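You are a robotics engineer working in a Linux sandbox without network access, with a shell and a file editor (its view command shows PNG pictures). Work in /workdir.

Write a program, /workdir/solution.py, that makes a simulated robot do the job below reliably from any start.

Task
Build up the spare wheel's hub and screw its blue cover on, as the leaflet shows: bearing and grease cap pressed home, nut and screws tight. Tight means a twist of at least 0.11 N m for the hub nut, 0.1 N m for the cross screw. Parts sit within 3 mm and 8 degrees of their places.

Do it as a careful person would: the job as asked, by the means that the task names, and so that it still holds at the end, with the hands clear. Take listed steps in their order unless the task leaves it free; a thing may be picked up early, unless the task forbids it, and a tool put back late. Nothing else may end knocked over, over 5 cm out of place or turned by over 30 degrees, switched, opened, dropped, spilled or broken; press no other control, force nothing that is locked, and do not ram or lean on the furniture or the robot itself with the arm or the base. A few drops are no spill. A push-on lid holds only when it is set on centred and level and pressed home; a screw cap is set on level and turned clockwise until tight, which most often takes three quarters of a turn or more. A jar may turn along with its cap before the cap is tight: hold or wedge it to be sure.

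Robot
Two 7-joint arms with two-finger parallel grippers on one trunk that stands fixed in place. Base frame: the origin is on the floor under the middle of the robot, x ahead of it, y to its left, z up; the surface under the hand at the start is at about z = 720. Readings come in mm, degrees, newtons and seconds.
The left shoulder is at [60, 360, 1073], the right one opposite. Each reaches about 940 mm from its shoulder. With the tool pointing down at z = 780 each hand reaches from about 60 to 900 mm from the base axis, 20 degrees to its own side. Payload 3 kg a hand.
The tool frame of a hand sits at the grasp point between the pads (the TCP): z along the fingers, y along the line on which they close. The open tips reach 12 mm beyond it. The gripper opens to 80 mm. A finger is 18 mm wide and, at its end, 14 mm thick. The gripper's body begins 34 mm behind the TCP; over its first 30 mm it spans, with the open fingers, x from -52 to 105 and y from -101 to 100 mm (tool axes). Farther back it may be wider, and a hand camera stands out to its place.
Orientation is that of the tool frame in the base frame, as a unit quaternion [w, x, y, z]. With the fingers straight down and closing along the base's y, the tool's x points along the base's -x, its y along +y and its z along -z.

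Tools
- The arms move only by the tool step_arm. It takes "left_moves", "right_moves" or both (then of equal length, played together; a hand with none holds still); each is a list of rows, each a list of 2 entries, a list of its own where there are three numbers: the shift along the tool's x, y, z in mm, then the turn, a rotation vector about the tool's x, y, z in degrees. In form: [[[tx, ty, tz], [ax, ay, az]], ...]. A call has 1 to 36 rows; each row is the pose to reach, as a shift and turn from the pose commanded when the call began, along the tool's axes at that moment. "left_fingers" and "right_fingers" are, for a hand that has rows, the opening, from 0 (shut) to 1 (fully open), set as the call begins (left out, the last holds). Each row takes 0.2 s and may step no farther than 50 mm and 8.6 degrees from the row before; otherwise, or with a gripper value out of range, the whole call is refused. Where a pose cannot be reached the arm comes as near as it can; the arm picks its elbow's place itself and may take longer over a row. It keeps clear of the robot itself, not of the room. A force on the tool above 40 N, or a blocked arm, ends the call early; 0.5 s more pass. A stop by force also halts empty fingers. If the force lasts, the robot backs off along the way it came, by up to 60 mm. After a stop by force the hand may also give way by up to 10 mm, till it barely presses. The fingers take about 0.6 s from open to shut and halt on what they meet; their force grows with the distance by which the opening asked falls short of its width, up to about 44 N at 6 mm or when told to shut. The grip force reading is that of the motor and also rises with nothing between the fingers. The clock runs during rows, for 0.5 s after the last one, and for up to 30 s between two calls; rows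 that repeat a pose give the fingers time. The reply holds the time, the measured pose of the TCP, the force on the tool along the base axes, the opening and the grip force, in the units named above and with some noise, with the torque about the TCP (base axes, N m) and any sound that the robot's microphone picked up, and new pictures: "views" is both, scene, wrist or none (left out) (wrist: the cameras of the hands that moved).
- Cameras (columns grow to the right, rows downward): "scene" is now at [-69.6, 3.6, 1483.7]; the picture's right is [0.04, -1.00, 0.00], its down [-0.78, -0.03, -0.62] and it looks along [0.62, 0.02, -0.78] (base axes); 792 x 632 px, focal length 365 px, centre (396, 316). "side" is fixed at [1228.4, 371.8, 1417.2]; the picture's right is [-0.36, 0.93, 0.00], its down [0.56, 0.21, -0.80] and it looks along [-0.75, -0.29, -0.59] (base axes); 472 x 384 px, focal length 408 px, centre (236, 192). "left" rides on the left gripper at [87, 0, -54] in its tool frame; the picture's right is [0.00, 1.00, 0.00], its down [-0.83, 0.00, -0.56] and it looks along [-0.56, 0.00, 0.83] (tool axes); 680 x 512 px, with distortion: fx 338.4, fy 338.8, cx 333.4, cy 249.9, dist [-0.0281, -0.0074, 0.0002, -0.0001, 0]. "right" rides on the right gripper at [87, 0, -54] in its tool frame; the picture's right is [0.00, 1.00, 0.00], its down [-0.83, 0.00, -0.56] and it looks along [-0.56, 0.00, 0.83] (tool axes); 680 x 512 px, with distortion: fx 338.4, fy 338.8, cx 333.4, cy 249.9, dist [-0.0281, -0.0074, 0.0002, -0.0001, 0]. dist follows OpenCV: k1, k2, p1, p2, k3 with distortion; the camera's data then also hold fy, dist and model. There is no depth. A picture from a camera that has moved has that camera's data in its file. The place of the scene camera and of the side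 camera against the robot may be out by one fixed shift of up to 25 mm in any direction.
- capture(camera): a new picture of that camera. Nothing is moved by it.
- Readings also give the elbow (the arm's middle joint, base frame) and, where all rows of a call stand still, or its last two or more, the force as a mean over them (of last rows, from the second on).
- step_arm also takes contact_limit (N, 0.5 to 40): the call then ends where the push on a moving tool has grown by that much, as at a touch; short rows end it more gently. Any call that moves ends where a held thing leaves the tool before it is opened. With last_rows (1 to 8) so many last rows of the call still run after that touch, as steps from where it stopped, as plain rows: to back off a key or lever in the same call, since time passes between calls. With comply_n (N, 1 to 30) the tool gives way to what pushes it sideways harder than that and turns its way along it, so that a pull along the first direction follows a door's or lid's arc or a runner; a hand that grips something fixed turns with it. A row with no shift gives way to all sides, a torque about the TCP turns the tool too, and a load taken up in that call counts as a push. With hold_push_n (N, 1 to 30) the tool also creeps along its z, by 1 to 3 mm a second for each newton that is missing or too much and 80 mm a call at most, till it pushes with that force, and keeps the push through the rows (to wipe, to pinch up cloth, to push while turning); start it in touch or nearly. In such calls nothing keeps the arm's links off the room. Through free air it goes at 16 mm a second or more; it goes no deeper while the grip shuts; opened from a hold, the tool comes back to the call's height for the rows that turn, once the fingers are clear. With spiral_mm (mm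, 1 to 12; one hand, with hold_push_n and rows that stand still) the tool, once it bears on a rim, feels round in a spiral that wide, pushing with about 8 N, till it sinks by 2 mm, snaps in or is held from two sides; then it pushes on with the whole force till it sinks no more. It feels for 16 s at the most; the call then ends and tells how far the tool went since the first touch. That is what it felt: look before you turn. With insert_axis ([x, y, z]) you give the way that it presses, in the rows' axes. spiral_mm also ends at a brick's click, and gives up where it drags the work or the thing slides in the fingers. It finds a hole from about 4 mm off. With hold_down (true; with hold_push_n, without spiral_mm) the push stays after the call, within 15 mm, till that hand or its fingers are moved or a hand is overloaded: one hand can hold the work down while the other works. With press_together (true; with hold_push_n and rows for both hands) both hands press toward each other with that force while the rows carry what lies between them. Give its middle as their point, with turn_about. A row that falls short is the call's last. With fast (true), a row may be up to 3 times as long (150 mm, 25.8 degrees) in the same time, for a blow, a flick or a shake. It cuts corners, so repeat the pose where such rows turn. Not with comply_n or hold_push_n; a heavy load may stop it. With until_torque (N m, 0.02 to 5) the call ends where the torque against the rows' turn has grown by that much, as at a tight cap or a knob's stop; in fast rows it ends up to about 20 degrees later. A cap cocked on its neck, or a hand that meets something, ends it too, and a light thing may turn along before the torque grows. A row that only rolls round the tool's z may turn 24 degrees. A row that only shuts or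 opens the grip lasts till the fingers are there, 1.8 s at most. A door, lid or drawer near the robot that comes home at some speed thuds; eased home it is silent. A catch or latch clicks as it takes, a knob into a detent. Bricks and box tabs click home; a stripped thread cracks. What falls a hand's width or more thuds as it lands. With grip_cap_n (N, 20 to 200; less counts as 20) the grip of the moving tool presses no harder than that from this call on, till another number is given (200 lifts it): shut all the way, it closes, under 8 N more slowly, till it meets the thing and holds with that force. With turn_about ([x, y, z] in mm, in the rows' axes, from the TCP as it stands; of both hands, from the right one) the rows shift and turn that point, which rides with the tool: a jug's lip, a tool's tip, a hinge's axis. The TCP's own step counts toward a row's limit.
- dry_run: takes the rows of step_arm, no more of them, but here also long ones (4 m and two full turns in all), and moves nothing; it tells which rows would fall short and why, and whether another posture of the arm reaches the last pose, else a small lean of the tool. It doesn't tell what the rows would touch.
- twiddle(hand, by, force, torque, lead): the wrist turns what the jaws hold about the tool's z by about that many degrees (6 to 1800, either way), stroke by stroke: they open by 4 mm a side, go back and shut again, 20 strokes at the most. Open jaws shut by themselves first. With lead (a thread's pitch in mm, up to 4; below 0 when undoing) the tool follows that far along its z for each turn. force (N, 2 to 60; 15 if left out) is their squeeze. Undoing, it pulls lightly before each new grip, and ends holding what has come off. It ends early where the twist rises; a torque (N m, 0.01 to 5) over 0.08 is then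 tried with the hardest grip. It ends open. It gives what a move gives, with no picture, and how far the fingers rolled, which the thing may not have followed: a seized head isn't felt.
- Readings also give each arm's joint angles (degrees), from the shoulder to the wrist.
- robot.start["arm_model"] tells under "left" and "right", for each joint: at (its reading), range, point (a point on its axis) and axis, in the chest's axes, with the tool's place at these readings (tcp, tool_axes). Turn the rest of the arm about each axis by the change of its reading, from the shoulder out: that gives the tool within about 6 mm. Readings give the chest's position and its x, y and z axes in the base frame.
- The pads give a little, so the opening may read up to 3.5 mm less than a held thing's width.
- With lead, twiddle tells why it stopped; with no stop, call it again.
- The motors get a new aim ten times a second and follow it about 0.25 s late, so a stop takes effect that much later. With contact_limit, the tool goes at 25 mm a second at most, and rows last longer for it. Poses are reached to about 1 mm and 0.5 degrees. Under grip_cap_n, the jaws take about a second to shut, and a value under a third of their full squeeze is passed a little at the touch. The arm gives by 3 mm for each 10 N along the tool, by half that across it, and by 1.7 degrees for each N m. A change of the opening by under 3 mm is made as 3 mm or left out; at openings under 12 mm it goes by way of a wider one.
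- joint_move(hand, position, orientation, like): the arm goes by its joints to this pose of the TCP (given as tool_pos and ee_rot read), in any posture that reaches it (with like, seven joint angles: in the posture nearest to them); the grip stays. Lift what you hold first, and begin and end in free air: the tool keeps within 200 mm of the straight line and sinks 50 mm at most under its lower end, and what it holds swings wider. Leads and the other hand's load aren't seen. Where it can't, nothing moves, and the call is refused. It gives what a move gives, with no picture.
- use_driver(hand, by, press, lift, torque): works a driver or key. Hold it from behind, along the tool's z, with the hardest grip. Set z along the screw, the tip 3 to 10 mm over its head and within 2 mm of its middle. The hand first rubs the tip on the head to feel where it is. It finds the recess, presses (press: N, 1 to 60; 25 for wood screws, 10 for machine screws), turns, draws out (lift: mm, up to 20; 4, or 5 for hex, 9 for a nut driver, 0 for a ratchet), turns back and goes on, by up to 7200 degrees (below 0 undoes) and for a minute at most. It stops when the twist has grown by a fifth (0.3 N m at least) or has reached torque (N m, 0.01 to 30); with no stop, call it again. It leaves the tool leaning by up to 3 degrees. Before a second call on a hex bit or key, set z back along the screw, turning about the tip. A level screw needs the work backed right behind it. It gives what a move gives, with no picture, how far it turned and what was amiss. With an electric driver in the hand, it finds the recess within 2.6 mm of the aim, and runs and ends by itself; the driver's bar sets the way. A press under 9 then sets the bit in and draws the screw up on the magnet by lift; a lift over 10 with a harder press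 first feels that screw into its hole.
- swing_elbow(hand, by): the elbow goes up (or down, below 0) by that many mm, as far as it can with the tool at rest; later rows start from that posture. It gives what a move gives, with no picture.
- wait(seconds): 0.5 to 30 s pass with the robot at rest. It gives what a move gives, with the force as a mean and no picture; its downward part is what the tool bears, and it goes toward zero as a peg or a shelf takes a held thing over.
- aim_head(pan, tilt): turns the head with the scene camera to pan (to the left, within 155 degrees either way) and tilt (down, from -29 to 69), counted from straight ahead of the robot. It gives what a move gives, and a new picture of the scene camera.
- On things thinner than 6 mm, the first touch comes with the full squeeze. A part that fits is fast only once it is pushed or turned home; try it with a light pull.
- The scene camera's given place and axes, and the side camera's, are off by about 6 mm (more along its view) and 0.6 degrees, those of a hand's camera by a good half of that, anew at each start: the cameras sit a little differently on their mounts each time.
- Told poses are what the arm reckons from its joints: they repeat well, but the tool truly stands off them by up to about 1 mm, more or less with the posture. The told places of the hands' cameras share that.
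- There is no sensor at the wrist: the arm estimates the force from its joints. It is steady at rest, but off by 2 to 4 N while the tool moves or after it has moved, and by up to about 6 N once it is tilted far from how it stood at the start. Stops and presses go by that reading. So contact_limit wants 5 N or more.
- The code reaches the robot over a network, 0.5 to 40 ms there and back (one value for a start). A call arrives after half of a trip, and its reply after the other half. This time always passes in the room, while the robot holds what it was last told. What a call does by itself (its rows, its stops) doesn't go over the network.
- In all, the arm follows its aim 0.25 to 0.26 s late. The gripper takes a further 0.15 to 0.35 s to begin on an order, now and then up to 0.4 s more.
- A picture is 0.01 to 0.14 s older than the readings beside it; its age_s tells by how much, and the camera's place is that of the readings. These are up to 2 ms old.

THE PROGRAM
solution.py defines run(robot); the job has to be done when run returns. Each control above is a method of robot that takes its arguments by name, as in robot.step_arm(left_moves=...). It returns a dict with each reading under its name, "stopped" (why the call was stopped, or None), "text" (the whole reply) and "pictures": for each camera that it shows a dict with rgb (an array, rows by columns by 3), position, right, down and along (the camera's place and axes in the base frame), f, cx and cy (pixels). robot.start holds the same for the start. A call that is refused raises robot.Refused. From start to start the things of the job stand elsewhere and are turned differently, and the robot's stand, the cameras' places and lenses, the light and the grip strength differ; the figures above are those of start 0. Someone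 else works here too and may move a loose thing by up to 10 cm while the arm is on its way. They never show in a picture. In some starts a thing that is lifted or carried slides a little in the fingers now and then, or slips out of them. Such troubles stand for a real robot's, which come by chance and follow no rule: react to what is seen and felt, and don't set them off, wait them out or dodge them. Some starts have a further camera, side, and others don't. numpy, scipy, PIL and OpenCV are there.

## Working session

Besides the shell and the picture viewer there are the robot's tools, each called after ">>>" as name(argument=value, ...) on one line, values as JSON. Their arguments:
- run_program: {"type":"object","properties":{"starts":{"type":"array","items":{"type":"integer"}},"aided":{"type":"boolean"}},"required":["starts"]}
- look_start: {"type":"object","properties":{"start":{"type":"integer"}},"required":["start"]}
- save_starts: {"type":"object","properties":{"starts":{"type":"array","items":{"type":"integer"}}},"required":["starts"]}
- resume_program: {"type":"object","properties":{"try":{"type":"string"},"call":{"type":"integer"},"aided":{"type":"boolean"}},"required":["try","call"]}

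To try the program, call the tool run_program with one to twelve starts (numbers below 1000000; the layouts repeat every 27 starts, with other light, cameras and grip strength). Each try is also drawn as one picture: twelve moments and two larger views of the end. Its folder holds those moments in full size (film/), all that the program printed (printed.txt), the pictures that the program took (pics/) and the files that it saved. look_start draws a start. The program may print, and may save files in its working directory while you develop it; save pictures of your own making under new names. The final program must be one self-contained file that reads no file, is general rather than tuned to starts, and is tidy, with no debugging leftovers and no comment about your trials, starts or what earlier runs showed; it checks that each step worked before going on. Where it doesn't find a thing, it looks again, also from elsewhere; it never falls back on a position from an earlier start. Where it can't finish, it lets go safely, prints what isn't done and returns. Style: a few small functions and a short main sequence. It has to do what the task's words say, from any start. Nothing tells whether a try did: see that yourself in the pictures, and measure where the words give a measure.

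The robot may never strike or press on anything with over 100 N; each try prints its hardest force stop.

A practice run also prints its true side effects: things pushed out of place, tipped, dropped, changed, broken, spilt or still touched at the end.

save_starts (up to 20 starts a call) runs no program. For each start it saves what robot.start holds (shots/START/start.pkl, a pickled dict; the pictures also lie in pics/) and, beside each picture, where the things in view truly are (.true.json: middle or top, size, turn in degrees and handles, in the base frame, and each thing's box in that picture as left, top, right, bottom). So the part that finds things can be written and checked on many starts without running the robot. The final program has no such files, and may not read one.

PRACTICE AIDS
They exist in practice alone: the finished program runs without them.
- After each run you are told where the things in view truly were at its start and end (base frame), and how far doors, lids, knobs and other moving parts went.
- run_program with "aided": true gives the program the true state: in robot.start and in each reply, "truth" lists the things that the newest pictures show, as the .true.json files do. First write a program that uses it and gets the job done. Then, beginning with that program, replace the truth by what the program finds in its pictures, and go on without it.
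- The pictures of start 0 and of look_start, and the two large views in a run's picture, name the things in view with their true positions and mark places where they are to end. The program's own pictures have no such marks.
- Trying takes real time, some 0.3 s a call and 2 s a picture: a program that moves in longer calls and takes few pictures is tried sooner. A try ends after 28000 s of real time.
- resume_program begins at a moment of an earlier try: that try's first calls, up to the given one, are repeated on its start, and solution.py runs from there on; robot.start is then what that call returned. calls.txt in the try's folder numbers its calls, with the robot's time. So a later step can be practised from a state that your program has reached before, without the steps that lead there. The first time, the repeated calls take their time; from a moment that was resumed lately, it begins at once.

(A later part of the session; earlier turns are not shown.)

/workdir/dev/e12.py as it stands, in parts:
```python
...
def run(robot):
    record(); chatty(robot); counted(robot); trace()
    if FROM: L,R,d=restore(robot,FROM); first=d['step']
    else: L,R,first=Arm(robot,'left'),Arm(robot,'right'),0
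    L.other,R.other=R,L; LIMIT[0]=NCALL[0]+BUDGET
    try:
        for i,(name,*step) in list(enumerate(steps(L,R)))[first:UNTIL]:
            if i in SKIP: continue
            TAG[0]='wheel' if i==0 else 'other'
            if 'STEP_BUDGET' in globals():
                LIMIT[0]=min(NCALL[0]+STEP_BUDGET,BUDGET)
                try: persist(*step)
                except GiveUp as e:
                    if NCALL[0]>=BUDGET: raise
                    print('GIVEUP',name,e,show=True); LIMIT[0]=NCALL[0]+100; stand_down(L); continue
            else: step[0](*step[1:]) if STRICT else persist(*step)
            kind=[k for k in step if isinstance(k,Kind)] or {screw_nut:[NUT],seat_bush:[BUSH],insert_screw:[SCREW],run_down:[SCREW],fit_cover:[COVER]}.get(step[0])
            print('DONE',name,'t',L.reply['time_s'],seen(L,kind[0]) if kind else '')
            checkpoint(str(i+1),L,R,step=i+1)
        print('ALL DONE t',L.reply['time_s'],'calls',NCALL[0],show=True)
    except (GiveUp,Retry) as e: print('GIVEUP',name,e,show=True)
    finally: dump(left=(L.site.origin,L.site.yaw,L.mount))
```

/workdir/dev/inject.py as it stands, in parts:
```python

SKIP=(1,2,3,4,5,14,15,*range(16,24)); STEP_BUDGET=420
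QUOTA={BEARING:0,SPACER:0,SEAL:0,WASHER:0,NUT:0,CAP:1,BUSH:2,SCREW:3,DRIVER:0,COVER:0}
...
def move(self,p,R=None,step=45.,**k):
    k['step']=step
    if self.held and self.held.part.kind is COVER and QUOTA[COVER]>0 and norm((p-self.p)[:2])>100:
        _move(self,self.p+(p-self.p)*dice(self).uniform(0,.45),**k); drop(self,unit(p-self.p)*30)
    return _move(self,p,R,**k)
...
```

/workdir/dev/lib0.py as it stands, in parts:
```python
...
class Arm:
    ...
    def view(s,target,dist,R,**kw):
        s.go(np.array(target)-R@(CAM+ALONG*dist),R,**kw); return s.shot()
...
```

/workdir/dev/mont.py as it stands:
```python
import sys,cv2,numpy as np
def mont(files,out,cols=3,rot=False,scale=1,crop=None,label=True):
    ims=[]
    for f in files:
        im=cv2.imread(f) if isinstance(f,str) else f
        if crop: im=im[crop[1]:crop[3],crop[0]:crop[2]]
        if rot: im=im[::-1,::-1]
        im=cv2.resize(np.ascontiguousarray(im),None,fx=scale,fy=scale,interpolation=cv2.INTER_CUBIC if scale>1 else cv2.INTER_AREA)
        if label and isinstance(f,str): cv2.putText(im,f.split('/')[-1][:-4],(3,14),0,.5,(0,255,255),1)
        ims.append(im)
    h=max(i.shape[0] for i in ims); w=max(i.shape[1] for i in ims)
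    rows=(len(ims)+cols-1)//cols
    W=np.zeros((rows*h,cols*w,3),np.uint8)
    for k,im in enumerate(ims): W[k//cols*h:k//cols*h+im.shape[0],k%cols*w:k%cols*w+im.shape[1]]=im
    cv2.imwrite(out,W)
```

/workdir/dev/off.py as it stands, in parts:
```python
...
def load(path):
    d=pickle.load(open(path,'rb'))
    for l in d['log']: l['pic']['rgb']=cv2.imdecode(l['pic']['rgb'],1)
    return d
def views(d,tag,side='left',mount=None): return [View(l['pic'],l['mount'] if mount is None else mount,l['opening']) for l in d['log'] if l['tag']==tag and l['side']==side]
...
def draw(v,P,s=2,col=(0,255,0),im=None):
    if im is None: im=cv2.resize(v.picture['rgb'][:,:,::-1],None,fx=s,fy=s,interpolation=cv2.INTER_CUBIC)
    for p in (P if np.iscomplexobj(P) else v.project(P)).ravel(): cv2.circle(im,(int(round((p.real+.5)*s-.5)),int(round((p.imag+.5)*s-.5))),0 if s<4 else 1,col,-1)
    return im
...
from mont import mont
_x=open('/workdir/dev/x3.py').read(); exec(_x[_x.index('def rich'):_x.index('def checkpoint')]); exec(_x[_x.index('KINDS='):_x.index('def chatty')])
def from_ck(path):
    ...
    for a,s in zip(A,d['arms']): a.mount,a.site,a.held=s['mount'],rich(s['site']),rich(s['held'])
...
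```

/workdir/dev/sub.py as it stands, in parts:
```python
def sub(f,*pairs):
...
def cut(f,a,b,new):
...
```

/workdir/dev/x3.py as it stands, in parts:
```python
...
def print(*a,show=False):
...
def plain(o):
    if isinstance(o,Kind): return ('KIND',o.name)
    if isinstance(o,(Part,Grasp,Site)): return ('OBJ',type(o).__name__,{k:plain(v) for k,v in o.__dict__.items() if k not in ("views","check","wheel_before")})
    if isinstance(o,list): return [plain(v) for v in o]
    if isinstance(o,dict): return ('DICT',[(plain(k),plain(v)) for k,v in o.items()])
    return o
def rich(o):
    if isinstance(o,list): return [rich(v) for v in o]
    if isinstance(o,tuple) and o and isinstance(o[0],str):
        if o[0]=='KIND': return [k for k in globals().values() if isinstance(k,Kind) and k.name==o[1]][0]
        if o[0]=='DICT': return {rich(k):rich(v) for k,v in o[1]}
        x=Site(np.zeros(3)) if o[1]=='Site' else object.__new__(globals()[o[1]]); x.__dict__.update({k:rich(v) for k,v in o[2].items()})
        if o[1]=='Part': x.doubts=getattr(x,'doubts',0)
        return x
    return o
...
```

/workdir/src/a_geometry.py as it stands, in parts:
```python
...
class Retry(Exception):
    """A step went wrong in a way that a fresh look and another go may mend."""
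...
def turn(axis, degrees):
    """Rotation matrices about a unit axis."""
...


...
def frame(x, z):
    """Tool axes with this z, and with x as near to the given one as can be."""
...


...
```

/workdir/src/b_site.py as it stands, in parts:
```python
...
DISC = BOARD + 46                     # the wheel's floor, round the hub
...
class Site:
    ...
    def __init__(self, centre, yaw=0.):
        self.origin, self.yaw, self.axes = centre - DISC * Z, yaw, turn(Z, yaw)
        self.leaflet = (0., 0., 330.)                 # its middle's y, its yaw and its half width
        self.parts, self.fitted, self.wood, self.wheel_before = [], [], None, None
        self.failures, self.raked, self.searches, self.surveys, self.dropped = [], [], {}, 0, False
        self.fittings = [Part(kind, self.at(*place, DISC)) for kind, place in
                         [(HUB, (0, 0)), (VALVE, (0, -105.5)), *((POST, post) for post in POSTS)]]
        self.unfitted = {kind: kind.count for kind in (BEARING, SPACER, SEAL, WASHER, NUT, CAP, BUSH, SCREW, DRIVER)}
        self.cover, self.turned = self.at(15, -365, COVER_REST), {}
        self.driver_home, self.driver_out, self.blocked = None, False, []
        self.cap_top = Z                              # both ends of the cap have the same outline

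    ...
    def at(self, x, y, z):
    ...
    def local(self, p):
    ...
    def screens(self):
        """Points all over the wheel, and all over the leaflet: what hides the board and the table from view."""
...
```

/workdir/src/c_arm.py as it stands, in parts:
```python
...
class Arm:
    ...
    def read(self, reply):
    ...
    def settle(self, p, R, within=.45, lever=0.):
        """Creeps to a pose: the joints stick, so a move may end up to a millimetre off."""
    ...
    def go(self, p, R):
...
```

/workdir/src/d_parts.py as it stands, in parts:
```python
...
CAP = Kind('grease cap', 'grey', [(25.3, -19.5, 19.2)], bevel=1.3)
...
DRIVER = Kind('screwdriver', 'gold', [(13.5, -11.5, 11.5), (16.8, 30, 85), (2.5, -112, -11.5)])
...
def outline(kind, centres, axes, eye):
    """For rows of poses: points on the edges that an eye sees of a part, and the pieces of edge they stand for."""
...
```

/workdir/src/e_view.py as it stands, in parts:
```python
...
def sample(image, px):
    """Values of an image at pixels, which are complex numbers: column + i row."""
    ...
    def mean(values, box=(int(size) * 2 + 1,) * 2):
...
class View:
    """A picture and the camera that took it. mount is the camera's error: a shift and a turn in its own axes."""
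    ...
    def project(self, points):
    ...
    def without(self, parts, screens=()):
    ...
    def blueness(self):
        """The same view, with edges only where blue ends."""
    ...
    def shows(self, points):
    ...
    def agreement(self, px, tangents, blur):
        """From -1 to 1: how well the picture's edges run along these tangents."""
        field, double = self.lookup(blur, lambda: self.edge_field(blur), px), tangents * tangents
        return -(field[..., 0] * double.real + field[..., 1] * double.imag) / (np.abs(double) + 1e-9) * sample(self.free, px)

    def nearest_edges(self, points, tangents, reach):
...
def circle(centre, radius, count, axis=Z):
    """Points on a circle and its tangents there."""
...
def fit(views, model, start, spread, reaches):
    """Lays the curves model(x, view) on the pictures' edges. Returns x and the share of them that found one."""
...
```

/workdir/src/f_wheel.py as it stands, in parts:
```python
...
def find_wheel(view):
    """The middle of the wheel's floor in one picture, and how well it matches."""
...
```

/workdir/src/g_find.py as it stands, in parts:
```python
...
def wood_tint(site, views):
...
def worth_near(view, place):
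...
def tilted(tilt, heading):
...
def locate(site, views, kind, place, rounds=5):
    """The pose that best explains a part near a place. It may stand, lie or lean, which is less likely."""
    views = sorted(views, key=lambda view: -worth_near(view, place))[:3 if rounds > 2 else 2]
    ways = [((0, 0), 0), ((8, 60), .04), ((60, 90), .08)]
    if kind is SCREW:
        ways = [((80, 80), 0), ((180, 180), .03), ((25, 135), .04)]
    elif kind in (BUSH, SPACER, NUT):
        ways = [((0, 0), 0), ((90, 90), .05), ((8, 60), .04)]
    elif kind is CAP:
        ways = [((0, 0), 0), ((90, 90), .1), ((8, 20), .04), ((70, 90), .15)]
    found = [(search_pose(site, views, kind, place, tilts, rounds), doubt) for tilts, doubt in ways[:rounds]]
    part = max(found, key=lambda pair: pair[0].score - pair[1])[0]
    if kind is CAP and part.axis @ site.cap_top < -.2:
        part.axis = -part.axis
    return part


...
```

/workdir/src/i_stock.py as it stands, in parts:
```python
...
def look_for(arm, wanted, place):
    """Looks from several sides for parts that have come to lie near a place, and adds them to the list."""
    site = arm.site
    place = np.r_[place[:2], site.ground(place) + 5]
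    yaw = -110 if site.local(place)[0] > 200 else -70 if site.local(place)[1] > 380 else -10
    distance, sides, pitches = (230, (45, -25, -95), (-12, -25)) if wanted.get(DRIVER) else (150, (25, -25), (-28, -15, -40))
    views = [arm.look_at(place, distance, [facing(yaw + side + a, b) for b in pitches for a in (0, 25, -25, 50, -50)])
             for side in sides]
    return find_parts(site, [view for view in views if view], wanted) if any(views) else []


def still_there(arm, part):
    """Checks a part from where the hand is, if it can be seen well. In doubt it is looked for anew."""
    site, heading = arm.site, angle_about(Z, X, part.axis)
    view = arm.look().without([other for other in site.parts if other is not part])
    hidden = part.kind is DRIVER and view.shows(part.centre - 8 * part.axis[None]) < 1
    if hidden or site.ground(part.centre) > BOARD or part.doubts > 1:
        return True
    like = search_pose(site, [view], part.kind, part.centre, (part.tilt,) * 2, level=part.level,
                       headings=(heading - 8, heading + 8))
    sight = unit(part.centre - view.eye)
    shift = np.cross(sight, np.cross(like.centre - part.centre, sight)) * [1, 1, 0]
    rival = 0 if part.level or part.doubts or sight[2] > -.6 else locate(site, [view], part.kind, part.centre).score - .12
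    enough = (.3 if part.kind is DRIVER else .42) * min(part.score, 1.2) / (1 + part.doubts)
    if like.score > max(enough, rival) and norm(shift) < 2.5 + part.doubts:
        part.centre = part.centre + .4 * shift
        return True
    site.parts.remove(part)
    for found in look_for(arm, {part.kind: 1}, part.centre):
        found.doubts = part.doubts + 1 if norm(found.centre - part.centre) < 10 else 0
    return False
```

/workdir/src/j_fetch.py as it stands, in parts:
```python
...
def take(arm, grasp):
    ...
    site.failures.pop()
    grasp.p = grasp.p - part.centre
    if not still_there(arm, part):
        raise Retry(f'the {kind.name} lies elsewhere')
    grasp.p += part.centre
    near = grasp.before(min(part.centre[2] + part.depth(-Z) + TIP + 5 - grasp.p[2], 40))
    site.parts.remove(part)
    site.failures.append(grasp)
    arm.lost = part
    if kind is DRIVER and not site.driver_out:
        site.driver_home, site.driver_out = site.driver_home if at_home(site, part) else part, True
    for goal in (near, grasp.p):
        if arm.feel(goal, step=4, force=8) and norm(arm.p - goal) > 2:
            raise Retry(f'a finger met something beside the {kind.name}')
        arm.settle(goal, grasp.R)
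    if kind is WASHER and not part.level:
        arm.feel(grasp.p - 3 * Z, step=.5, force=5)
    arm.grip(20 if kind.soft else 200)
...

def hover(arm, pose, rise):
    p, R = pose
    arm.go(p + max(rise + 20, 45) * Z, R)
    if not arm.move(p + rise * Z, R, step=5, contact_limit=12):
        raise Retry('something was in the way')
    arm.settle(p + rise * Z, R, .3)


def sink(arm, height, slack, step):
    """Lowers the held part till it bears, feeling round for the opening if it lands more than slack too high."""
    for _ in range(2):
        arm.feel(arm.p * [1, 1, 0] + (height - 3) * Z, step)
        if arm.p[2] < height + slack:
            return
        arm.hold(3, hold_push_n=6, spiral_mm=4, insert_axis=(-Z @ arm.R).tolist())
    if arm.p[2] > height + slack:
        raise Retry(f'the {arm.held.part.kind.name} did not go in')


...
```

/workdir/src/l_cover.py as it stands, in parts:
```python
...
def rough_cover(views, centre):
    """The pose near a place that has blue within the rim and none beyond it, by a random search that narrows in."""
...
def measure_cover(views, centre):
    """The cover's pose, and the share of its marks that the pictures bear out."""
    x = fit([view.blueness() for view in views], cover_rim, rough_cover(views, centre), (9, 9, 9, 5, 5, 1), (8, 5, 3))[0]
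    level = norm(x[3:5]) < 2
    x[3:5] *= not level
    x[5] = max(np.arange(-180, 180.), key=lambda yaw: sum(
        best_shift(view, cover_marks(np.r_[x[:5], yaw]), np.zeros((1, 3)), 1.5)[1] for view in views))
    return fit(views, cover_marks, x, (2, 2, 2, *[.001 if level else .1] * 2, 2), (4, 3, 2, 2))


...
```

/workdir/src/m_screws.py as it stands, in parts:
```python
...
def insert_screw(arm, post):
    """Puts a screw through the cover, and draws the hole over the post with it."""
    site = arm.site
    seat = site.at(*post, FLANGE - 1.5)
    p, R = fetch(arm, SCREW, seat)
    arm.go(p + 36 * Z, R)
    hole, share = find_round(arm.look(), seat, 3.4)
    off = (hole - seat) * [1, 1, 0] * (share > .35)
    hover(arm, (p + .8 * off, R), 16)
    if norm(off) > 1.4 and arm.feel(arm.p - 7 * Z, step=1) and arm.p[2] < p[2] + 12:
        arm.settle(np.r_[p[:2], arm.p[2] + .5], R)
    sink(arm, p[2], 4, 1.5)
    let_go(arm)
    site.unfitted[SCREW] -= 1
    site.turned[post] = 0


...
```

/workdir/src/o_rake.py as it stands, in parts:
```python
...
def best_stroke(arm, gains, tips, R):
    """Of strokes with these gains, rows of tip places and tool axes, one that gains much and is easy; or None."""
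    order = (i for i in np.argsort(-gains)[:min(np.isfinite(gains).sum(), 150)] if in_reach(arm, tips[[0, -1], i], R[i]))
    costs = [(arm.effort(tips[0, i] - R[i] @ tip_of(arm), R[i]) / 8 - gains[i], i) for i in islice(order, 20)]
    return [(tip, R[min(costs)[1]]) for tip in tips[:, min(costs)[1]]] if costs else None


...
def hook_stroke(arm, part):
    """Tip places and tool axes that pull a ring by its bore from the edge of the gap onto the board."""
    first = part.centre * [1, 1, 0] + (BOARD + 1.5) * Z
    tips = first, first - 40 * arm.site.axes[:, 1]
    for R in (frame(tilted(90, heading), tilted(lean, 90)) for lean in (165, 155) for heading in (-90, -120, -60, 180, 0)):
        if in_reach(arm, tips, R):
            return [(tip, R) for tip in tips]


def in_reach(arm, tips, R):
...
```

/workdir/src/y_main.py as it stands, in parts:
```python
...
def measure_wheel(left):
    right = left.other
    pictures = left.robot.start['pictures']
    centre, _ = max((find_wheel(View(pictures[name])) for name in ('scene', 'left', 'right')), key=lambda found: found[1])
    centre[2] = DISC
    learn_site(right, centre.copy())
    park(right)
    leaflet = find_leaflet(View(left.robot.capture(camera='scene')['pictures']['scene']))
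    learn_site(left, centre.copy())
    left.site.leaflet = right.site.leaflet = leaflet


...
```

```bash
cd /workdir; export OMP_NUM_THREADS=1 OPENBLAS_NUM_THREADS=1; cat > /tmp/e.py <<'E'
exec(open('/workdir/dev/sub.py').read())
sub('dev/inject.py','SKIP=(1,2,3,4,5,14,15,','SKIP=(1,2,3,4,5,','SCREW:3','SCREW:2')
sub('e_view.py',"""        return -(field[..., 0] * double.real + field[..., 1] * double.imag) / (np.abs(double) + 1e-9) * sample(self.free, px)
""","""        across_edge = (field[..., 0] * double.real + field[..., 1] * double.imag) / (np.abs(double) + 1e-9)
        return -across_edge * sample(self.free, px)
""")
sub('i_stock.py',"""    distance, sides, pitches = (230, (45, -25, -95), (-12, -25)) if wanted.get(DRIVER) else (150, (25, -25), (-28, -15, -40))
""","""    distance, sides, pitches = 150, (25, -25), (-28, -15, -40)
    if wanted.get(DRIVER):
        distance, sides, pitches = 230, (45, -25, -95), (-12, -25)
""","""    rival = 0 if part.level or part.doubts or sight[2] > -.6 else locate(site, [view], part.kind, part.centre).score - .12
    enough = (.3 if part.kind is DRIVER else .42) * min(part.score, 1.2) / (1 + part.doubts)
    if like.score > max(enough, rival) and""","""    enough = (.3 if part.kind is DRIVER else .42) * min(part.score, 1.2) / (1 + part.doubts)
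    if sight[2] < -.6 and not (part.level or part.doubts):
        enough = max(enough, locate(site, [view], part.kind, part.centre).score - .12)
    if like.score > enough and""")
sub('l_cover.py',"""    x = fit([view.blueness() for view in views], cover_rim, rough_cover(views, centre), (9, 9, 9, 5, 5, 1), (8, 5, 3))[0]
""","""    x = rough_cover(views, centre)
    x, _ = fit([view.blueness() for view in views], cover_rim, x, (9, 9, 9, 5, 5, 1), (8, 5, 3))
""")
sub('o_rake.py',"""    order = (i for i in np.argsort(-gains)[:min(np.isfinite(gains).sum(), 150)] if in_reach(arm, tips[[0, -1], i], R[i]))
""","""    best = np.argsort(-gains)[:min(np.isfinite(gains).sum(), 150)]
    order = (i for i in best if in_reach(arm, tips[[0, -1], i], R[i]))
""","""    for R in (frame(tilted(90, heading), tilted(lean, 90)) for lean in (165, 155) for heading in (-90, -120, -60, 180, 0)):
""","""    for lean, heading in product((165, 155), (-90, -120, -60, 180, 0)):
        R = frame(tilted(90, heading), tilted(lean, 90))
""")
sub('y_main.py',"""    centre, _ = max((find_wheel(View(pictures[name])) for name in ('scene', 'left', 'right')), key=lambda found: found[1])
""","""    finds = [find_wheel(View(pictures[name])) for name in ('scene', 'left', 'right')]
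    centre, _ = max(finds, key=lambda found: found[1])
""")
E
python /tmp/e.py; cat > dev/names.py <<'E'
import ast,sys,builtins,glob,symtable
src=''.join(open(f).read() for f in sorted(glob.glob('/workdir/src/*.py')))
top=symtable.symtable(src,'x','exec'); defined={s.get_name() for s in top.get_symbols() if s.is_assigned() or s.is_imported() or s.is_namespace()}
used=set()
def walk(t):
    for s in t.get_symbols():
        if s.is_referenced() and (s.is_global() or t is top):
            used.add(s.get_name())
            if s.get_name() not in defined and not hasattr(builtins,s.get_name()): print('undefined',s.get_name(),'in',t.get_name())
        elif t.get_type()=='function' and s.is_local() and not s.is_referenced() and s.get_name() not in ('_','self','.0') and not any(s.get_name() in [x.get_name() for x in c.get_symbols()] for c in t.get_children()): print('unused local',s.get_name(),'in',t.get_name())
    for c in t.get_children(): walk(c)
walk(top); print('unused',defined-used)
tree=ast.parse(src); attrs={n.attr for n in ast.walk(tree) if isinstance(n,ast.Attribute) and isinstance(n.ctx,ast.Load)}
print('unused methods',[f.name for c in tree.body if isinstance(c,ast.ClassDef) for f in c.body if isinstance(f,ast.FunctionDef) and f.name not in attrs and f.name!='__init__'])
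print('unread attrs',{n.attr for n in ast.walk(tree) if isinstance(n,ast.Attribute) and isinstance(n.ctx,ast.Store)}-attrs)
print('long',[i+1 for i,l in enumerate(src.split('\n')) if len(l)>120], 'lines',src.count('\n'))
E
python dev/names.py; cat src/k_hub.py | sed -n 25,85p; (python dev/q31.py 063 062 2>&1 | tail -25 | cut -c1-200)
```

```text
unused local r in floor_distance
unused local points in distance
unused local rays in skin
unused local y in misses
unused local centre in wheel_rings
unused local count in wheel_rings
unused local side in learn_site
unused local attempt in learn_site
unused local yaw in learn_site
unused local pitch in learn_site
unused local board in wood_tint
unused local site in mark_board
unused local rim in mark_board
unused local places in spots
unused local wanted in find_parts
unused local yaws in survey
unused local known in wheel_changes
unused local rim in wheel_changes
unused local yaw in search_driver
unused local yaw in look_for
unused local distance in look_for
unused local pitches in look_for
unused local side in look_for
unused local others in holds
unused local others in upright_spot
unused local arm in wound_back
unused local p in wound_back
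unused local view in cover_rim
unused local view in cover_marks
unused local yaw in find_cover
unused local view in rim
unused local light in see_tip
unused local tips in rake
unused local pictures in measure_wheel
unused {'run'}
unused methods []
unread attrs {'reply', 'force', 'yaw'}
long [] lines 2284


def press_on(arm, kind, opening):
    """Puts a part on the axle and presses it with both fingertips, harder and harder, till it snaps home."""
    if arm.site.unfitted[kind]:
        arm.snapped = False
        slide_on(arm, kind)
    top = arm.site.at(0, 0, SEATS[kind] + kind.half + TIP)
    arm.move(top + 6 * Z, opening=opening)
    arm.feel(top - 6 * Z, step=1)
    for force in (20, 30):
        if not arm.snapped:
            arm.hold(12, hold_push_n=force)
    if not arm.snapped:
        arm.move(arm.p - 18 * Z, step=2.5)
    arm.move(top + 40 * Z, step=15)
    if not arm.snapped:
        raise Retry(f'the {kind.name} did not snap home')


def wound_back(arm, p):
    """Hand yaws at a place that leave the wrist room for a long clockwise stroke."""
    yaws = np.arange(-180, 180, 15)
    wrists = [arm.postures(p, facing(yaw))[0][:1, 6] for yaw in yaws]
    return [yaw for yaw, wrist in zip(yaws, wrists) if len(wrist) and 65 < wrist[0] < 100]


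def take_anew(arm, place, opening, squeeze):
    """Lets go, winds the wrist back by whole sides of a hexagon and grips again at a place."""
    arm.release(opening)
    arm.spin(-60 * max((108 - arm.q[6]) // 60, 0))
    arm.move(place, facing(angle_about(Z, Y, arm.R[:, 1])))
    arm.grip(squeeze)


def screw_nut(arm):
    """Runs the nut down. It is tight when it stands still and its corners force the jaws apart."""
    site = arm.site
    onto_axle(arm, NUT, yaws=wound_back(arm, site.at(0, 0, AXLE_TOP + 10)))
    start, turned = site.at(0, 0, arm.p[2]), arm.spin(240, hold_push_n=3)
    while turned < 3300:
        take_anew(arm, start - min(turned, 1900) / 360 * NUT_PITCH * Z, 32, 20)
        if arm.opening < NUT_FLATS - 3:
            raise Retry('the hub nut has not stayed on the axle')
        turned += arm.spin(240 if turned < 1850 else 85)
        if turned > 1900 and arm.opening > NUT_FLATS + 1:
            arm.release(32)
            arm.move(start + 40 * Z)
            arm.lost, site.unfitted[NUT] = None, 0
            return
    raise GiveUp('the hub nut does not get tight')


def seat_bush(arm, post):
    site, seat = arm.site, arm.site.at(*post, DISC + 38)
    lower(arm, fetch(arm, BUSH, seat, leans=(-20, -10, 0, 10, 20)), 8, 6, step=1)
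    let_go(arm)
    views = chain([arm.look()], filter(None, (arm.look_at(seat, 150, [facing(yaw, -15)]) for yaw in (0, -70, -140))))
    if not any(seated(site, [view], BUSH, seat).score > .6 for view in views):
        arm.lost = Part(BUSH, seat)
        raise Retry('the bush has not stayed on its post')
063_start18 ([], ['bush(26,473|90|0.75) e1.1/90'])
063_start19 ([], ['cap(272,257|90|1.06) e286.7/0'])
063_start20 ([], ['bush(-52,469|90|0.80) e1.7/90'])
063_start21 ([], [])
063_start22 ([], [])
063_start23 ([], ['screw(5,239|80|1.25) e0.6/80'])
063_start24 ([], ['cap(270,257|90|1.14) e220.8/0'])
063_start25 ([], [])
063_start26 ([], [])
063_start35 ([], [])
063_start4 ([], ['cap(435,441|90|1.00) e310.2/0', 'screw(-14,459|179|0.76) e5.0/38'])
063_start9 ([], ['cap(410,435|84|0.88) e294.3/0'])
062_start10 ([], ['cap(163,370|0|0.63) e8.2/0'])
062_start11 ([], [])
062_start12 ([], [])
062_start13 ([], [])
062_start14 ([], [])
062_start15 ([], [])
062_start17 ([], [])
062_start2 ([], ['bush(225,468|0|0.78) e0.3/0'])
062_start4 ([], ['cap(325,261|90|1.03) e241.6/0'])
062_start6 ([], ['cap(371,263|90|1.07) e294.8/0'])
062_start8 ([], [])
062_start9 ([], ['cap(377,473|90|0.83) e268.8/0'])
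```

```bash
cd /workdir; export OMP_NUM_THREADS=1 OPENBLAS_NUM_THREADS=1; cat dev/q31.py | head -40; cat > dev/q44.py <<'E'
exec(open('/workdir/dev/off.py').read())
ims=[]
for run,c in (('063_start19',(272,257)),('063_start4',(435,441)),('062_start6',(371,263)),('063_start9',(410,435))):
    d=load(f'runs/{run}/data.pkl'); L,R=from_ck(run+'/ck_1.pkl'); S=L.site
    vs=views(d,'parts')[:8]; S.wood=wood_tint(S,vs); vs=[v.without(S.fittings).without([],S.screens()) for v in vs]
    p=locate(S,vs,CAP,S.at(*c,745)); vs=sorted(vs,key=lambda v:-worth_near(v,p.centre))[:3]; print(run,S.local(p.centre),p.tilt,p.score)
    for v in vs:
        P=outline(CAP,p.centre[None],p.axis[None],v.eye)[0][0]; im=draw(v,P,1); im[v.free==0]//=2
        for q in v.project(P): cv2.circle(im,(int(q.real),int(q.imag)),2,(0,255,0),-1)
        ims.append(im); print('   shown %.2f worth %.3f'%(v.shows(P).mean(),worth_near(v,p.centre)))
mont(ims,'v/ph.png',3,scale=.5)
E
python dev/q44.py
```

```text
exec(open('/workdir/dev/off.py').read())
from multiprocessing import Pool
import itertools
def groups(d):
    return [list(g) for k,g in itertools.groupby(d['log'],lambda l:l['tag']) if k=='parts']
def redo(S,g):
    views=[]
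    for l in g:
        v=View(l['pic'],l['mount'],l['opening']); v.target=l['p']+l['R']@(CAMERA+SIGHT*175); views.append(v)
    S.wood=wood_tint(S,views)
    seats = [(SCREW, S.at(x, y, BOARD + 11)) for x, y in STANDS] + [(WASHER, S.at(*PEG, BOARD + 11))]
    parts = [seated(S, views, kind, place) for kind, place in seats if S.unfitted[kind]]
    S.parts=[p for p in parts if p.score>.75]; find_parts(S,views,S.missing())
    T=truths(dict(log=g)); out=[]
    for p in S.parts:
        t=[t for t in T if KINDS.get(t['name']) is p.kind]; t=min(t,key=lambda t:norm(p.centre-t['centre'])) if t else None
        e=norm((p.centre-t['centre'])[:2]) if t else 99
        if p.kind is not DRIVER and (e>2 or p.score<.8 or norm(S.local(p.centre)[:2])<245): out.append('%s(%d,%d|%d|%.2f) e%.1f/%s'%(p.kind.name.split()[-1],*S.local(p.centre)[:2],p.tilt,p.score,e,t and t['tilt']))
    return [k.name for k,n in S.missing().items() for _ in range(n)],out
def one(r):
    L,R=from_ck(r+'/ck_1.pkl'); d=load('/workdir/runs/'+r+'/data.pkl'); return r,redo(L.site,groups(d)[0][:8])
if __name__=='__main__' and len(sys.argv)>1:
    rs=[p.split('/')[-2] for a in sys.argv[1:] for p in sorted(glob.glob('/workdir/runs/%s_start*/ck_1.pkl'%a))]
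    with Pool(4) as P:
        for o in P.imap(one,rs): print(*o)
063_start19 [273.  257.6 745.3] 90.0 1.0608433421248564
   shown 0.81 worth 0.919
   shown 0.00 worth 0.000
   shown 0.00 worth 0.000
063_start4 [437.1 441.1 745.2] 90.0 1.0294822534993922
   shown 0.68 worth 0.280
   shown 0.00 worth 0.000
   shown 0.00 worth 0.000
062_start6 [372.  263.7 745.3] 90.0 1.0797662211773615
   shown 0.71 worth 0.851
   shown 0.00 worth 0.000
   shown 0.00 worth 0.000
063_start9 [410.7 436.1 747.3] 84.49153129281424 0.8869170584508271
   shown 0.77 worth 0.350
   shown 0.00 worth 0.000
   shown 0.00 worth 0.000
```

View /workdir/v/ph.png

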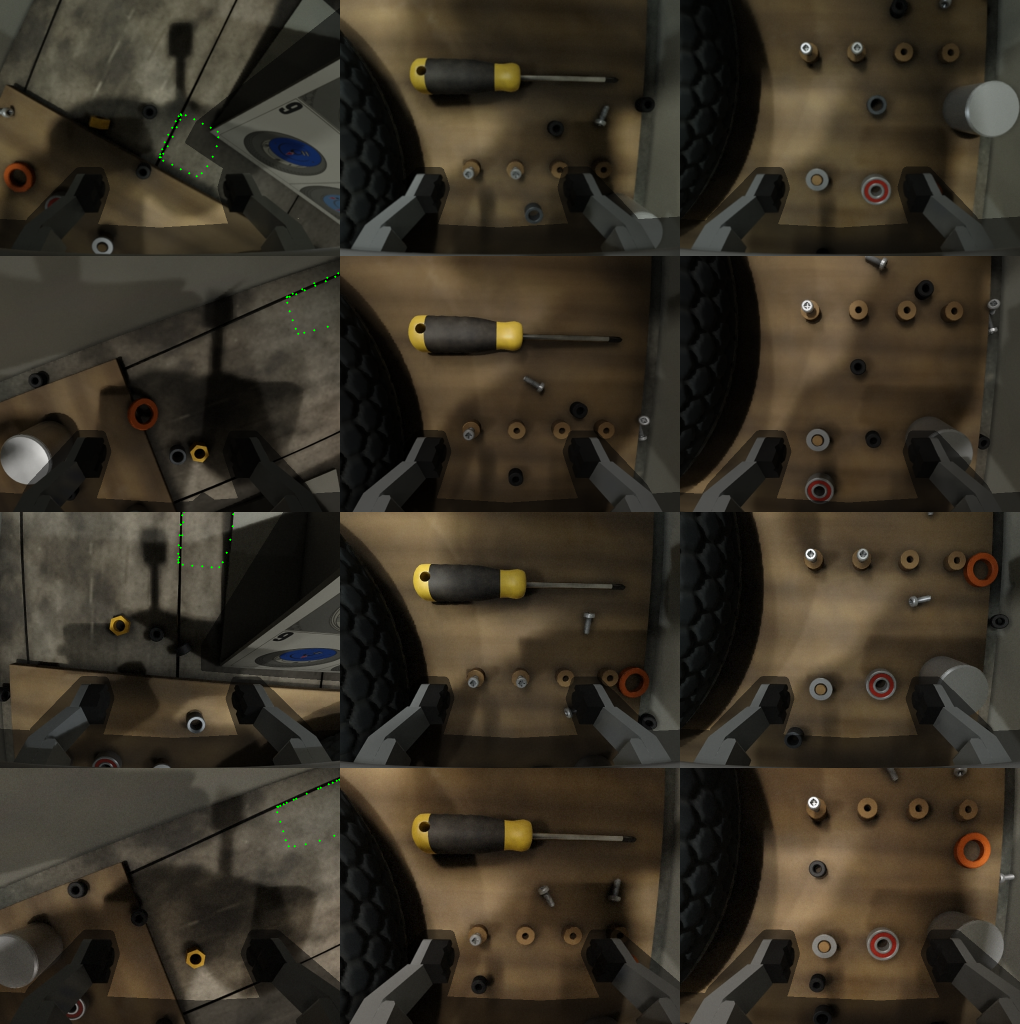

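```bash
cd /workdir; export OMP_NUM_THREADS=1 OPENBLAS_NUM_THREADS=1; cat > /tmp/e.py <<'E'
exec(open('/workdir/dev/sub.py').read())
sub('g_find.py',"""        ways = [((0, 0), 0), ((90, 90), .1), ((8, 20), .04), ((70, 90), .15)]
""","""        ways = [((0, 0), 0), ((8, 20), .04)]
        ways[1:1] = [((90, 90), .1), ((70, 90), .15)] * (CAP in site.handled)
""")
sub('b_site.py',"self.driver_home, self.driver_out, self.blocked = None, False, []","self.driver_home, self.driver_out, self.blocked, self.handled = None, False, [], set()",
"self.origin, self.yaw, self.axes = centre - DISC * Z, yaw, turn(Z, yaw)","self.origin, self.axes = centre - DISC * Z, turn(Z, yaw)")
sub('j_fetch.py',"""    arm.lost = part
    if kind is DRIVER""","""    site.handled.add(kind)
    arm.lost = part
    if kind is DRIVER""")
sub('dev/x3.py',"    if isinstance(o,list): return [plain(v) for v in o]\n","    if isinstance(o,list): return [plain(v) for v in o]\n    if isinstance(o,set): return ('SET',[plain(v) for v in o])\n",
"        if o[0]=='DICT': return","        if o[0]=='SET': return {rich(v) for v in o[1]}\n        if o[0]=='DICT': return")
sub('dev/e12.py',"L.site.yaw,","")
sub('dev/q42.py',"S=L.site\n","S=L.site; S.handled={CAP}\n")
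E
python /tmp/e.py; (python dev/q31.py 063 062 2>&1 | cut -c1-200 | grep -v "(\[\], \[\])"); python dev/q42.py 066 34 38 42 49 | grep cap; dev/mk.sh dev/x3.py dev/inject.py dev/e12.py; cat dev/e12.py
```

```text
063_start18 ([], ['bush(26,473|90|0.75) e1.1/90'])
063_start20 ([], ['bush(-52,469|90|0.80) e1.7/90'])
063_start23 ([], ['screw(5,239|80|1.25) e0.6/80'])
063_start4 ([], ['screw(-14,459|179|0.76) e5.0/38'])
062_start10 ([], ['cap(163,370|0|0.63) e8.2/0'])
062_start2 ([], ['bush(225,468|0|0.78) e0.3/0'])
34 37 grease cap 1 0.59 e2.9 84/85 | None 0.5s
38 43 grease cap 1 0.75 e1.5 89/90 | 0.51 X[ -1. 109. 840.] 0.4s
42 37 grease cap 1 0.69 e4.0 82/90 | None 0.4s
49 46 grease cap 1 0.72 e2.5 89/90 | 0.38 X[ 10.  91. 803.] 0.4s
2452 solution.py
FROM=None; UNTIL=99; BUDGET=1150; STRICT=False
SKIP=globals().get('SKIP',())
def run(robot):
    record(); chatty(robot); counted(robot); trace()
    if FROM: L,R,d=restore(robot,FROM); first=d['step']
    else: L,R,first=Arm(robot,'left'),Arm(robot,'right'),0
    L.other,R.other=R,L; LIMIT[0]=NCALL[0]+BUDGET
    try:
        for i,(name,*step) in list(enumerate(steps(L,R)))[first:UNTIL]:
            if i in SKIP: continue
            TAG[0]='wheel' if i==0 else 'other'
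            if 'STEP_BUDGET' in globals():
                LIMIT[0]=min(NCALL[0]+STEP_BUDGET,BUDGET)
                try: persist(*step)
                except GiveUp as e:
                    if NCALL[0]>=BUDGET: raise
                    print('GIVEUP',name,e,show=True); LIMIT[0]=NCALL[0]+100; stand_down(L); continue
            else: step[0](*step[1:]) if STRICT else persist(*step)
            kind=[k for k in step if isinstance(k,Kind)] or {screw_nut:[NUT],seat_bush:[BUSH],insert_screw:[SCREW],run_down:[SCREW],fit_cover:[COVER]}.get(step[0])
            print('DONE',name,'t',L.reply['time_s'],seen(L,kind[0]) if kind else '')
            checkpoint(str(i+1),L,R,step=i+1)
        print('ALL DONE t',L.reply['time_s'],'calls',NCALL[0],show=True)
    except (GiveUp,Retry) as e: print('GIVEUP',name,e,show=True)
    finally: dump(left=(L.site.origin,L.mount))
```

```bash
cd /workdir; cat > /tmp/e.py <<'E'
exec(open('/workdir/dev/sub.py').read())
cut('j_fetch.py','def hover','def sink','''def ease_to(arm, p, R):
    if not arm.move(p, R, step=5, contact_limit=12):
        raise Retry('something was in the way')
    arm.settle(p, R, .3)


def hover(arm, pose, rise):
    p, R = pose
    arm.go(p + max(rise + 20, 45) * Z, R)
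    ease_to(arm, p + rise * Z, R)


''')
sub('m_screws.py',"hover(arm, (p + .8 * off, R), 16)","ease_to(arm, p + .8 * off + 16 * Z, R)")
E
python /tmp/e.py; python dev/names.py | grep -v "unused local"; dev/mk.sh dev/x3.py dev/inject.py dev/e12.py
```

```text
unused {'run'}
unused methods []
unread attrs {'force', 'reply'}
long [] lines 2290
2456 solution.py
```

>>> run_program(starts=[32,34,37,38,39,40,42,43,46,49,52,53], aided=true)

```text
start 32: the program crashed; ended at 3 s after 2 calls; force stops 0; side effects: none; picture: runs/067_start32/film.png
truly, at the start (base frame, mm): spacer middle [775.0, 474.0, 730.0], turned 160.0 degrees; dust seal middle [734.0, 575.0, 735.0], turned -87.0 degrees; axle washer middle [662.0, 445.0, 743.0], turned -90.0 degrees; rubber bush middle [691.0, 534.0, 737.0], turned -141.0 degrees; rubber bush middle [708.0, 617.0, 737.0], turned -10.0 degrees; rubber bush middle [708.0, 489.0, 737.0], turned 7.0 degrees; rubber bush middle [703.0, 429.0, 737.0], turned 104.0 degrees; blue cover middle [552.0, -200.0, 772.0], turned -90.0 degrees; ball bearing middle [743.0, 415.0, 737.0], turned -84.0 degrees; hub nut middle [631.0, 492.0, 737.0], turned 81.0 degrees; grease cap middle [531.0, 621.0, 751.0], turned -23.0 degrees; cross screw middle [772.0, 554.0, 731.0], turned 29.0 degrees; cross screw middle [483.0, 512.0, 736.0], turned 74.0 degrees; cross screw middle [532.0, 486.0, 743.0], turned -90.0 degrees; cross screw middle [532.0, 439.0, 743.0], turned -90.0 degrees; spare wheel middle [537.0, 165.0, 779.0], turned -90.0 degrees
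truly, at the end (base frame, mm): spacer middle [775.0, 474.0, 730.0], turned 160.0 degrees; dust seal middle [734.0, 575.0, 735.0], turned -87.0 degrees; axle washer middle [662.0, 445.0, 743.0], turned -90.0 degrees; rubber bush middle [691.0, 534.0, 737.0], turned -141.0 degrees; rubber bush middle [708.0, 617.0, 737.0], turned -10.0 degrees; rubber bush middle [708.0, 489.0, 737.0], turned 7.0 degrees; rubber bush middle [703.0, 429.0, 737.0], turned 104.0 degrees; blue cover middle [552.0, -200.0, 772.0], turned -90.0 degrees; ball bearing middle [743.0, 415.0, 737.0], turned -84.0 degrees; hub nut middle [631.0, 492.0, 737.0], turned 81.0 degrees; grease cap middle [531.0, 621.0, 751.0], turned -23.0 degrees; cross screw middle [772.0, 554.0, 731.0], turned 29.0 degrees; cross screw middle [483.0, 512.0, 736.0], turned 74.0 degrees; cross screw middle [532.0, 486.0, 743.0], turned -90.0 degrees; cross screw middle [532.0, 439.0, 743.0], turned -90.0 degrees; spare wheel middle [537.0, 165.0, 779.0], turned -90.0 degrees
Traceback (most recent call last):
  File "solution.py", line 2446, in run
    try: persist(*step)
         ~~~~~~~^^^^^^^
  File "solution.py", line 2247, in persist
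    return step(arm, *details)
  File "solution.py", line 2215, in measure_wheel
    learn_site(right, centre.copy())
    ~~~~~~~~~~^^^^^^^^^^^^^^^^^^^^^^
  File "solution.py", line 808, in learn_site
    view = arm.look_at(centre + 12 * Z, distance, choices)
  File "solution.py", line 459, in look_at
    view = self.look()
  File "solution.py", line 2303, in look
    r=self.robot.capture(camera=self.side); pic=r['pictures'][self.side]
  File "solution.py", line 2324, in g
    with open('calls.log','a') as f: builtins.print(NCALL[0],r['time_s'],side[0],r[side+'_tool_pos'],'F',r[side+'_force'],'Mz',r[side+'_moment'][2],'op',r[side+'_opening'],'q7',r[side+'_joint angles'][6],'>'.join(x.name for x in traceback.extract_stack()[-7:-1] if x.name not in ('rows','wrapped','run','persist')),s[:60]*(s!='None'),file=f)
                                                             ~^^^^^^^^^^
KeyError: 'time_s'

During handling of the above exception, another exception occurred:

Traceback (most recent call last):
  File "solution.py", line 2456, in run
    finally: dump(left=(L.site.origin,L.mount))
                        ^^^^^^^^^^^^^
AttributeError: 'NoneType' object has no attribute 'origin'

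start 34: the program crashed; ended at 3 s after 2 calls; force stops 0; side effects: none; picture: runs/067_start34/film.png
truly, at the start (base frame, mm): spacer middle [601.0, 540.0, 737.0], turned -175.0 degrees; dust seal middle [652.0, 560.0, 735.0], turned -30.0 degrees; axle washer middle [562.0, 495.0, 743.0], turned -90.0 degrees; rubber bush middle [491.0, 645.0, 737.0], turned 145.0 degrees; rubber bush middle [460.0, 591.0, 737.0], turned -167.0 degrees; rubber bush middle [487.0, 536.0, 737.0], turned -90.0 degrees; rubber bush middle [605.0, 492.0, 737.0], turned -37.0 degrees; blue cover middle [452.0, -150.0, 772.0], turned -90.0 degrees; ball bearing middle [666.0, 471.0, 737.0], turned 89.0 degrees; hub nut middle [562.0, 555.0, 737.0], turned -90.0 degrees; grease cap middle [589.0, 654.0, 751.0], turned 146.0 degrees; cross screw middle [394.0, 619.0, 736.0], turned 20.0 degrees; cross screw middle [394.0, 589.0, 736.0], turned -82.0 degrees; cross screw middle [432.0, 536.0, 743.0], turned -90.0 degrees; cross screw middle [432.0, 489.0, 743.0], turned -90.0 degrees; spare wheel middle [437.0, 215.0, 779.0], turned -90.0 degrees
truly, at the end (base frame, mm): spacer middle [601.0, 540.0, 737.0], turned -175.0 degrees; dust seal middle [652.0, 560.0, 735.0], turned -30.0 degrees; axle washer middle [562.0, 495.0, 743.0], turned -90.0 degrees; rubber bush middle [491.0, 645.0, 737.0], turned 145.0 degrees; rubber bush middle [460.0, 591.0, 737.0], turned -167.0 degrees; rubber bush middle [487.0, 536.0, 737.0], turned -90.0 degrees; rubber bush middle [605.0, 492.0, 737.0], turned -37.0 degrees; blue cover middle [452.0, -150.0, 772.0], turned -90.0 degrees; ball bearing middle [666.0, 471.0, 737.0], turned 89.0 degrees; hub nut middle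 [562.0, 555.0, 737.0], turned -90.0 degrees; grease cap middle [589.0, 654.0, 751.0], turned 146.0 degrees; cross screw middle [394.0, 619.0, 736.0], turned 20.0 degrees; cross screw middle [394.0, 589.0, 736.0], turned -82.0 degrees; cross screw middle [432.0, 536.0, 743.0], turned -90.0 degrees; cross screw middle [432.0, 489.0, 743.0], turned -90.0 degrees; spare wheel middle [437.0, 215.0, 779.0], turned -90.0 degrees
Traceback (most recent call last):
  File "solution.py", line 2446, in run
    try: persist(*step)
         ~~~~~~~^^^^^^^
  File "solution.py", line 2247, in persist
    return step(arm, *details)
  File "solution.py", line 2215, in measure_wheel
    learn_site(right, centre.copy())
    ~~~~~~~~~~^^^^^^^^^^^^^^^^^^^^^^
  File "solution.py", line 808, in learn_site
    view = arm.look_at(centre + 12 * Z, distance, choices)
  File "solution.py", line 459, in look_at
    view = self.look()
  File "solution.py", line 2303, in look
    r=self.robot.capture(camera=self.side); pic=r['pictures'][self.side]
  File "solution.py", line 2324, in g
    with open('calls.log','a') as f: builtins.print(NCALL[0],r['time_s'],side[0],r[side+'_tool_pos'],'F',r[side+'_force'],'Mz',r[side+'_moment'][2],'op',r[side+'_opening'],'q7',r[side+'_joint angles'][6],'>'.join(x.name for x in traceback.extract_stack()[-7:-1] if x.name not in ('rows','wrapped','run','persist')),s[:60]*(s!='None'),file=f)
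                                                             ~^^^^^^^^^^
KeyError: 'time_s'

During handling of the above exception, another exception occurred:

Traceback (most recent call last):
  File "solution.py", line 2456, in run
    finally: dump(left=(L.site.origin,L.mount))
                        ^^^^^^^^^^^^^
AttributeError: 'NoneType' object has no attribute 'origin'

start 37: the program crashed; ended at 2 s after 2 calls; force stops 0; side effects: none; picture: runs/067_start37/film.png
truly, at the start (base frame, mm): spacer middle [647.0, 504.0, 737.0], turned 95.0 degrees; dust seal middle [661.0, 574.0, 735.0], turned -71.0 degrees; axle washer middle [562.0, 445.0, 743.0], turned -90.0 degrees; rubber bush middle [611.0, 616.0, 737.0], turned 18.0 degrees; rubber bush middle [491.0, 545.0, 737.0], turned -131.0 degrees; rubber bush middle [487.0, 486.0, 737.0], turned -90.0 degrees; rubber bush middle [487.0, 439.0, 737.0], turned -90.0 degrees; blue cover middle [452.0, -200.0, 772.0], turned -90.0 degrees; ball bearing middle [630.0, 421.0, 737.0], turned 48.0 degrees; hub nut middle [547.0, 490.0, 737.0], turned -68.0 degrees; grease cap middle [554.0, 575.0, 751.0], turned -90.0 degrees; cross screw middle [390.0, 514.0, 736.0], turned 75.0 degrees; cross screw middle [424.0, 604.0, 736.0], turned -167.0 degrees; cross screw middle [432.0, 486.0, 743.0], turned -90.0 degrees; cross screw middle [432.0, 439.0, 743.0], turned -90.0 degrees; spare wheel middle [437.0, 165.0, 779.0], turned -90.0 degrees
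truly, at the end (base frame, mm): spacer middle [647.0, 504.0, 737.0], turned 95.0 degrees; dust seal middle [661.0, 574.0, 735.0], turned -71.0 degrees; axle washer middle [562.0, 445.0, 743.0], turned -90.0 degrees; rubber bush middle [611.0, 616.0, 737.0], turned 18.0 degrees; rubber bush middle [491.0, 545.0, 737.0], turned -131.0 degrees; rubber bush middle [487.0, 486.0, 737.0], turned -90.0 degrees; rubber bush middle [487.0, 439.0, 737.0], turned -90.0 degrees; blue cover middle [452.0, -200.0, 772.0], turned -90.0 degrees; ball bearing middle [630.0, 421.0, 737.0], turned 48.0 degrees; hub nut middle [547.0, 490.0, 737.0], turned -68.0 degrees; grease cap middle [554.0, 575.0, 751.0], turned -90.0 degrees; cross screw middle [390.0, 514.0, 736.0], turned 75.0 degrees; cross screw middle [424.0, 604.0, 736.0], turned -167.0 degrees; cross screw middle [432.0, 486.0, 743.0], turned -90.0 degrees; cross screw middle [432.0, 439.0, 743.0], turned -90.0 degrees; spare wheel middle [437.0, 165.0, 779.0], turned -90.0 degrees
Traceback (most recent call last):
  File "solution.py", line 2446, in run
    try: persist(*step)
         ~~~~~~~^^^^^^^
  File "solution.py", line 2247, in persist
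    return step(arm, *details)
  File "solution.py", line 2215, in measure_wheel
    learn_site(right, centre.copy())
    ~~~~~~~~~~^^^^^^^^^^^^^^^^^^^^^^
  File "solution.py", line 808, in learn_site
    view = arm.look_at(centre + 12 * Z, distance, choices)
  File "solution.py", line 459, in look_at
    view = self.look()
  File "solution.py", line 2303, in look
    r=self.robot.capture(camera=self.side); pic=r['pictures'][self.side]
  File "solution.py", line 2324, in g
    with open('calls.log','a') as f: builtins.print(NCALL[0],r['time_s'],side[0],r[side+'_tool_pos'],'F',r[side+'_force'],'Mz',r[side+'_moment'][2],'op',r[side+'_opening'],'q7',r[side+'_joint angles'][6],'>'.join(x.name for x in traceback.extract_stack()[-7:-1] if x.name not in ('rows','wrapped','run','persist')),s[:60]*(s!='None'),file=f)
                                                             ~^^^^^^^^^^
KeyError: 'time_s'

During handling of the above exception, another exception occurred:

Traceback (most recent call last):
  File "solution.py", line 2456, in run
    finally: dump(left=(L.site.origin,L.mount))
                        ^^^^^^^^^^^^^
AttributeError: 'NoneType' object has no attribute 'origin'

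start 38: the program crashed; ended at 3 s after 2 calls; force stops 0; side effects: none; picture: runs/067_start38/film.png
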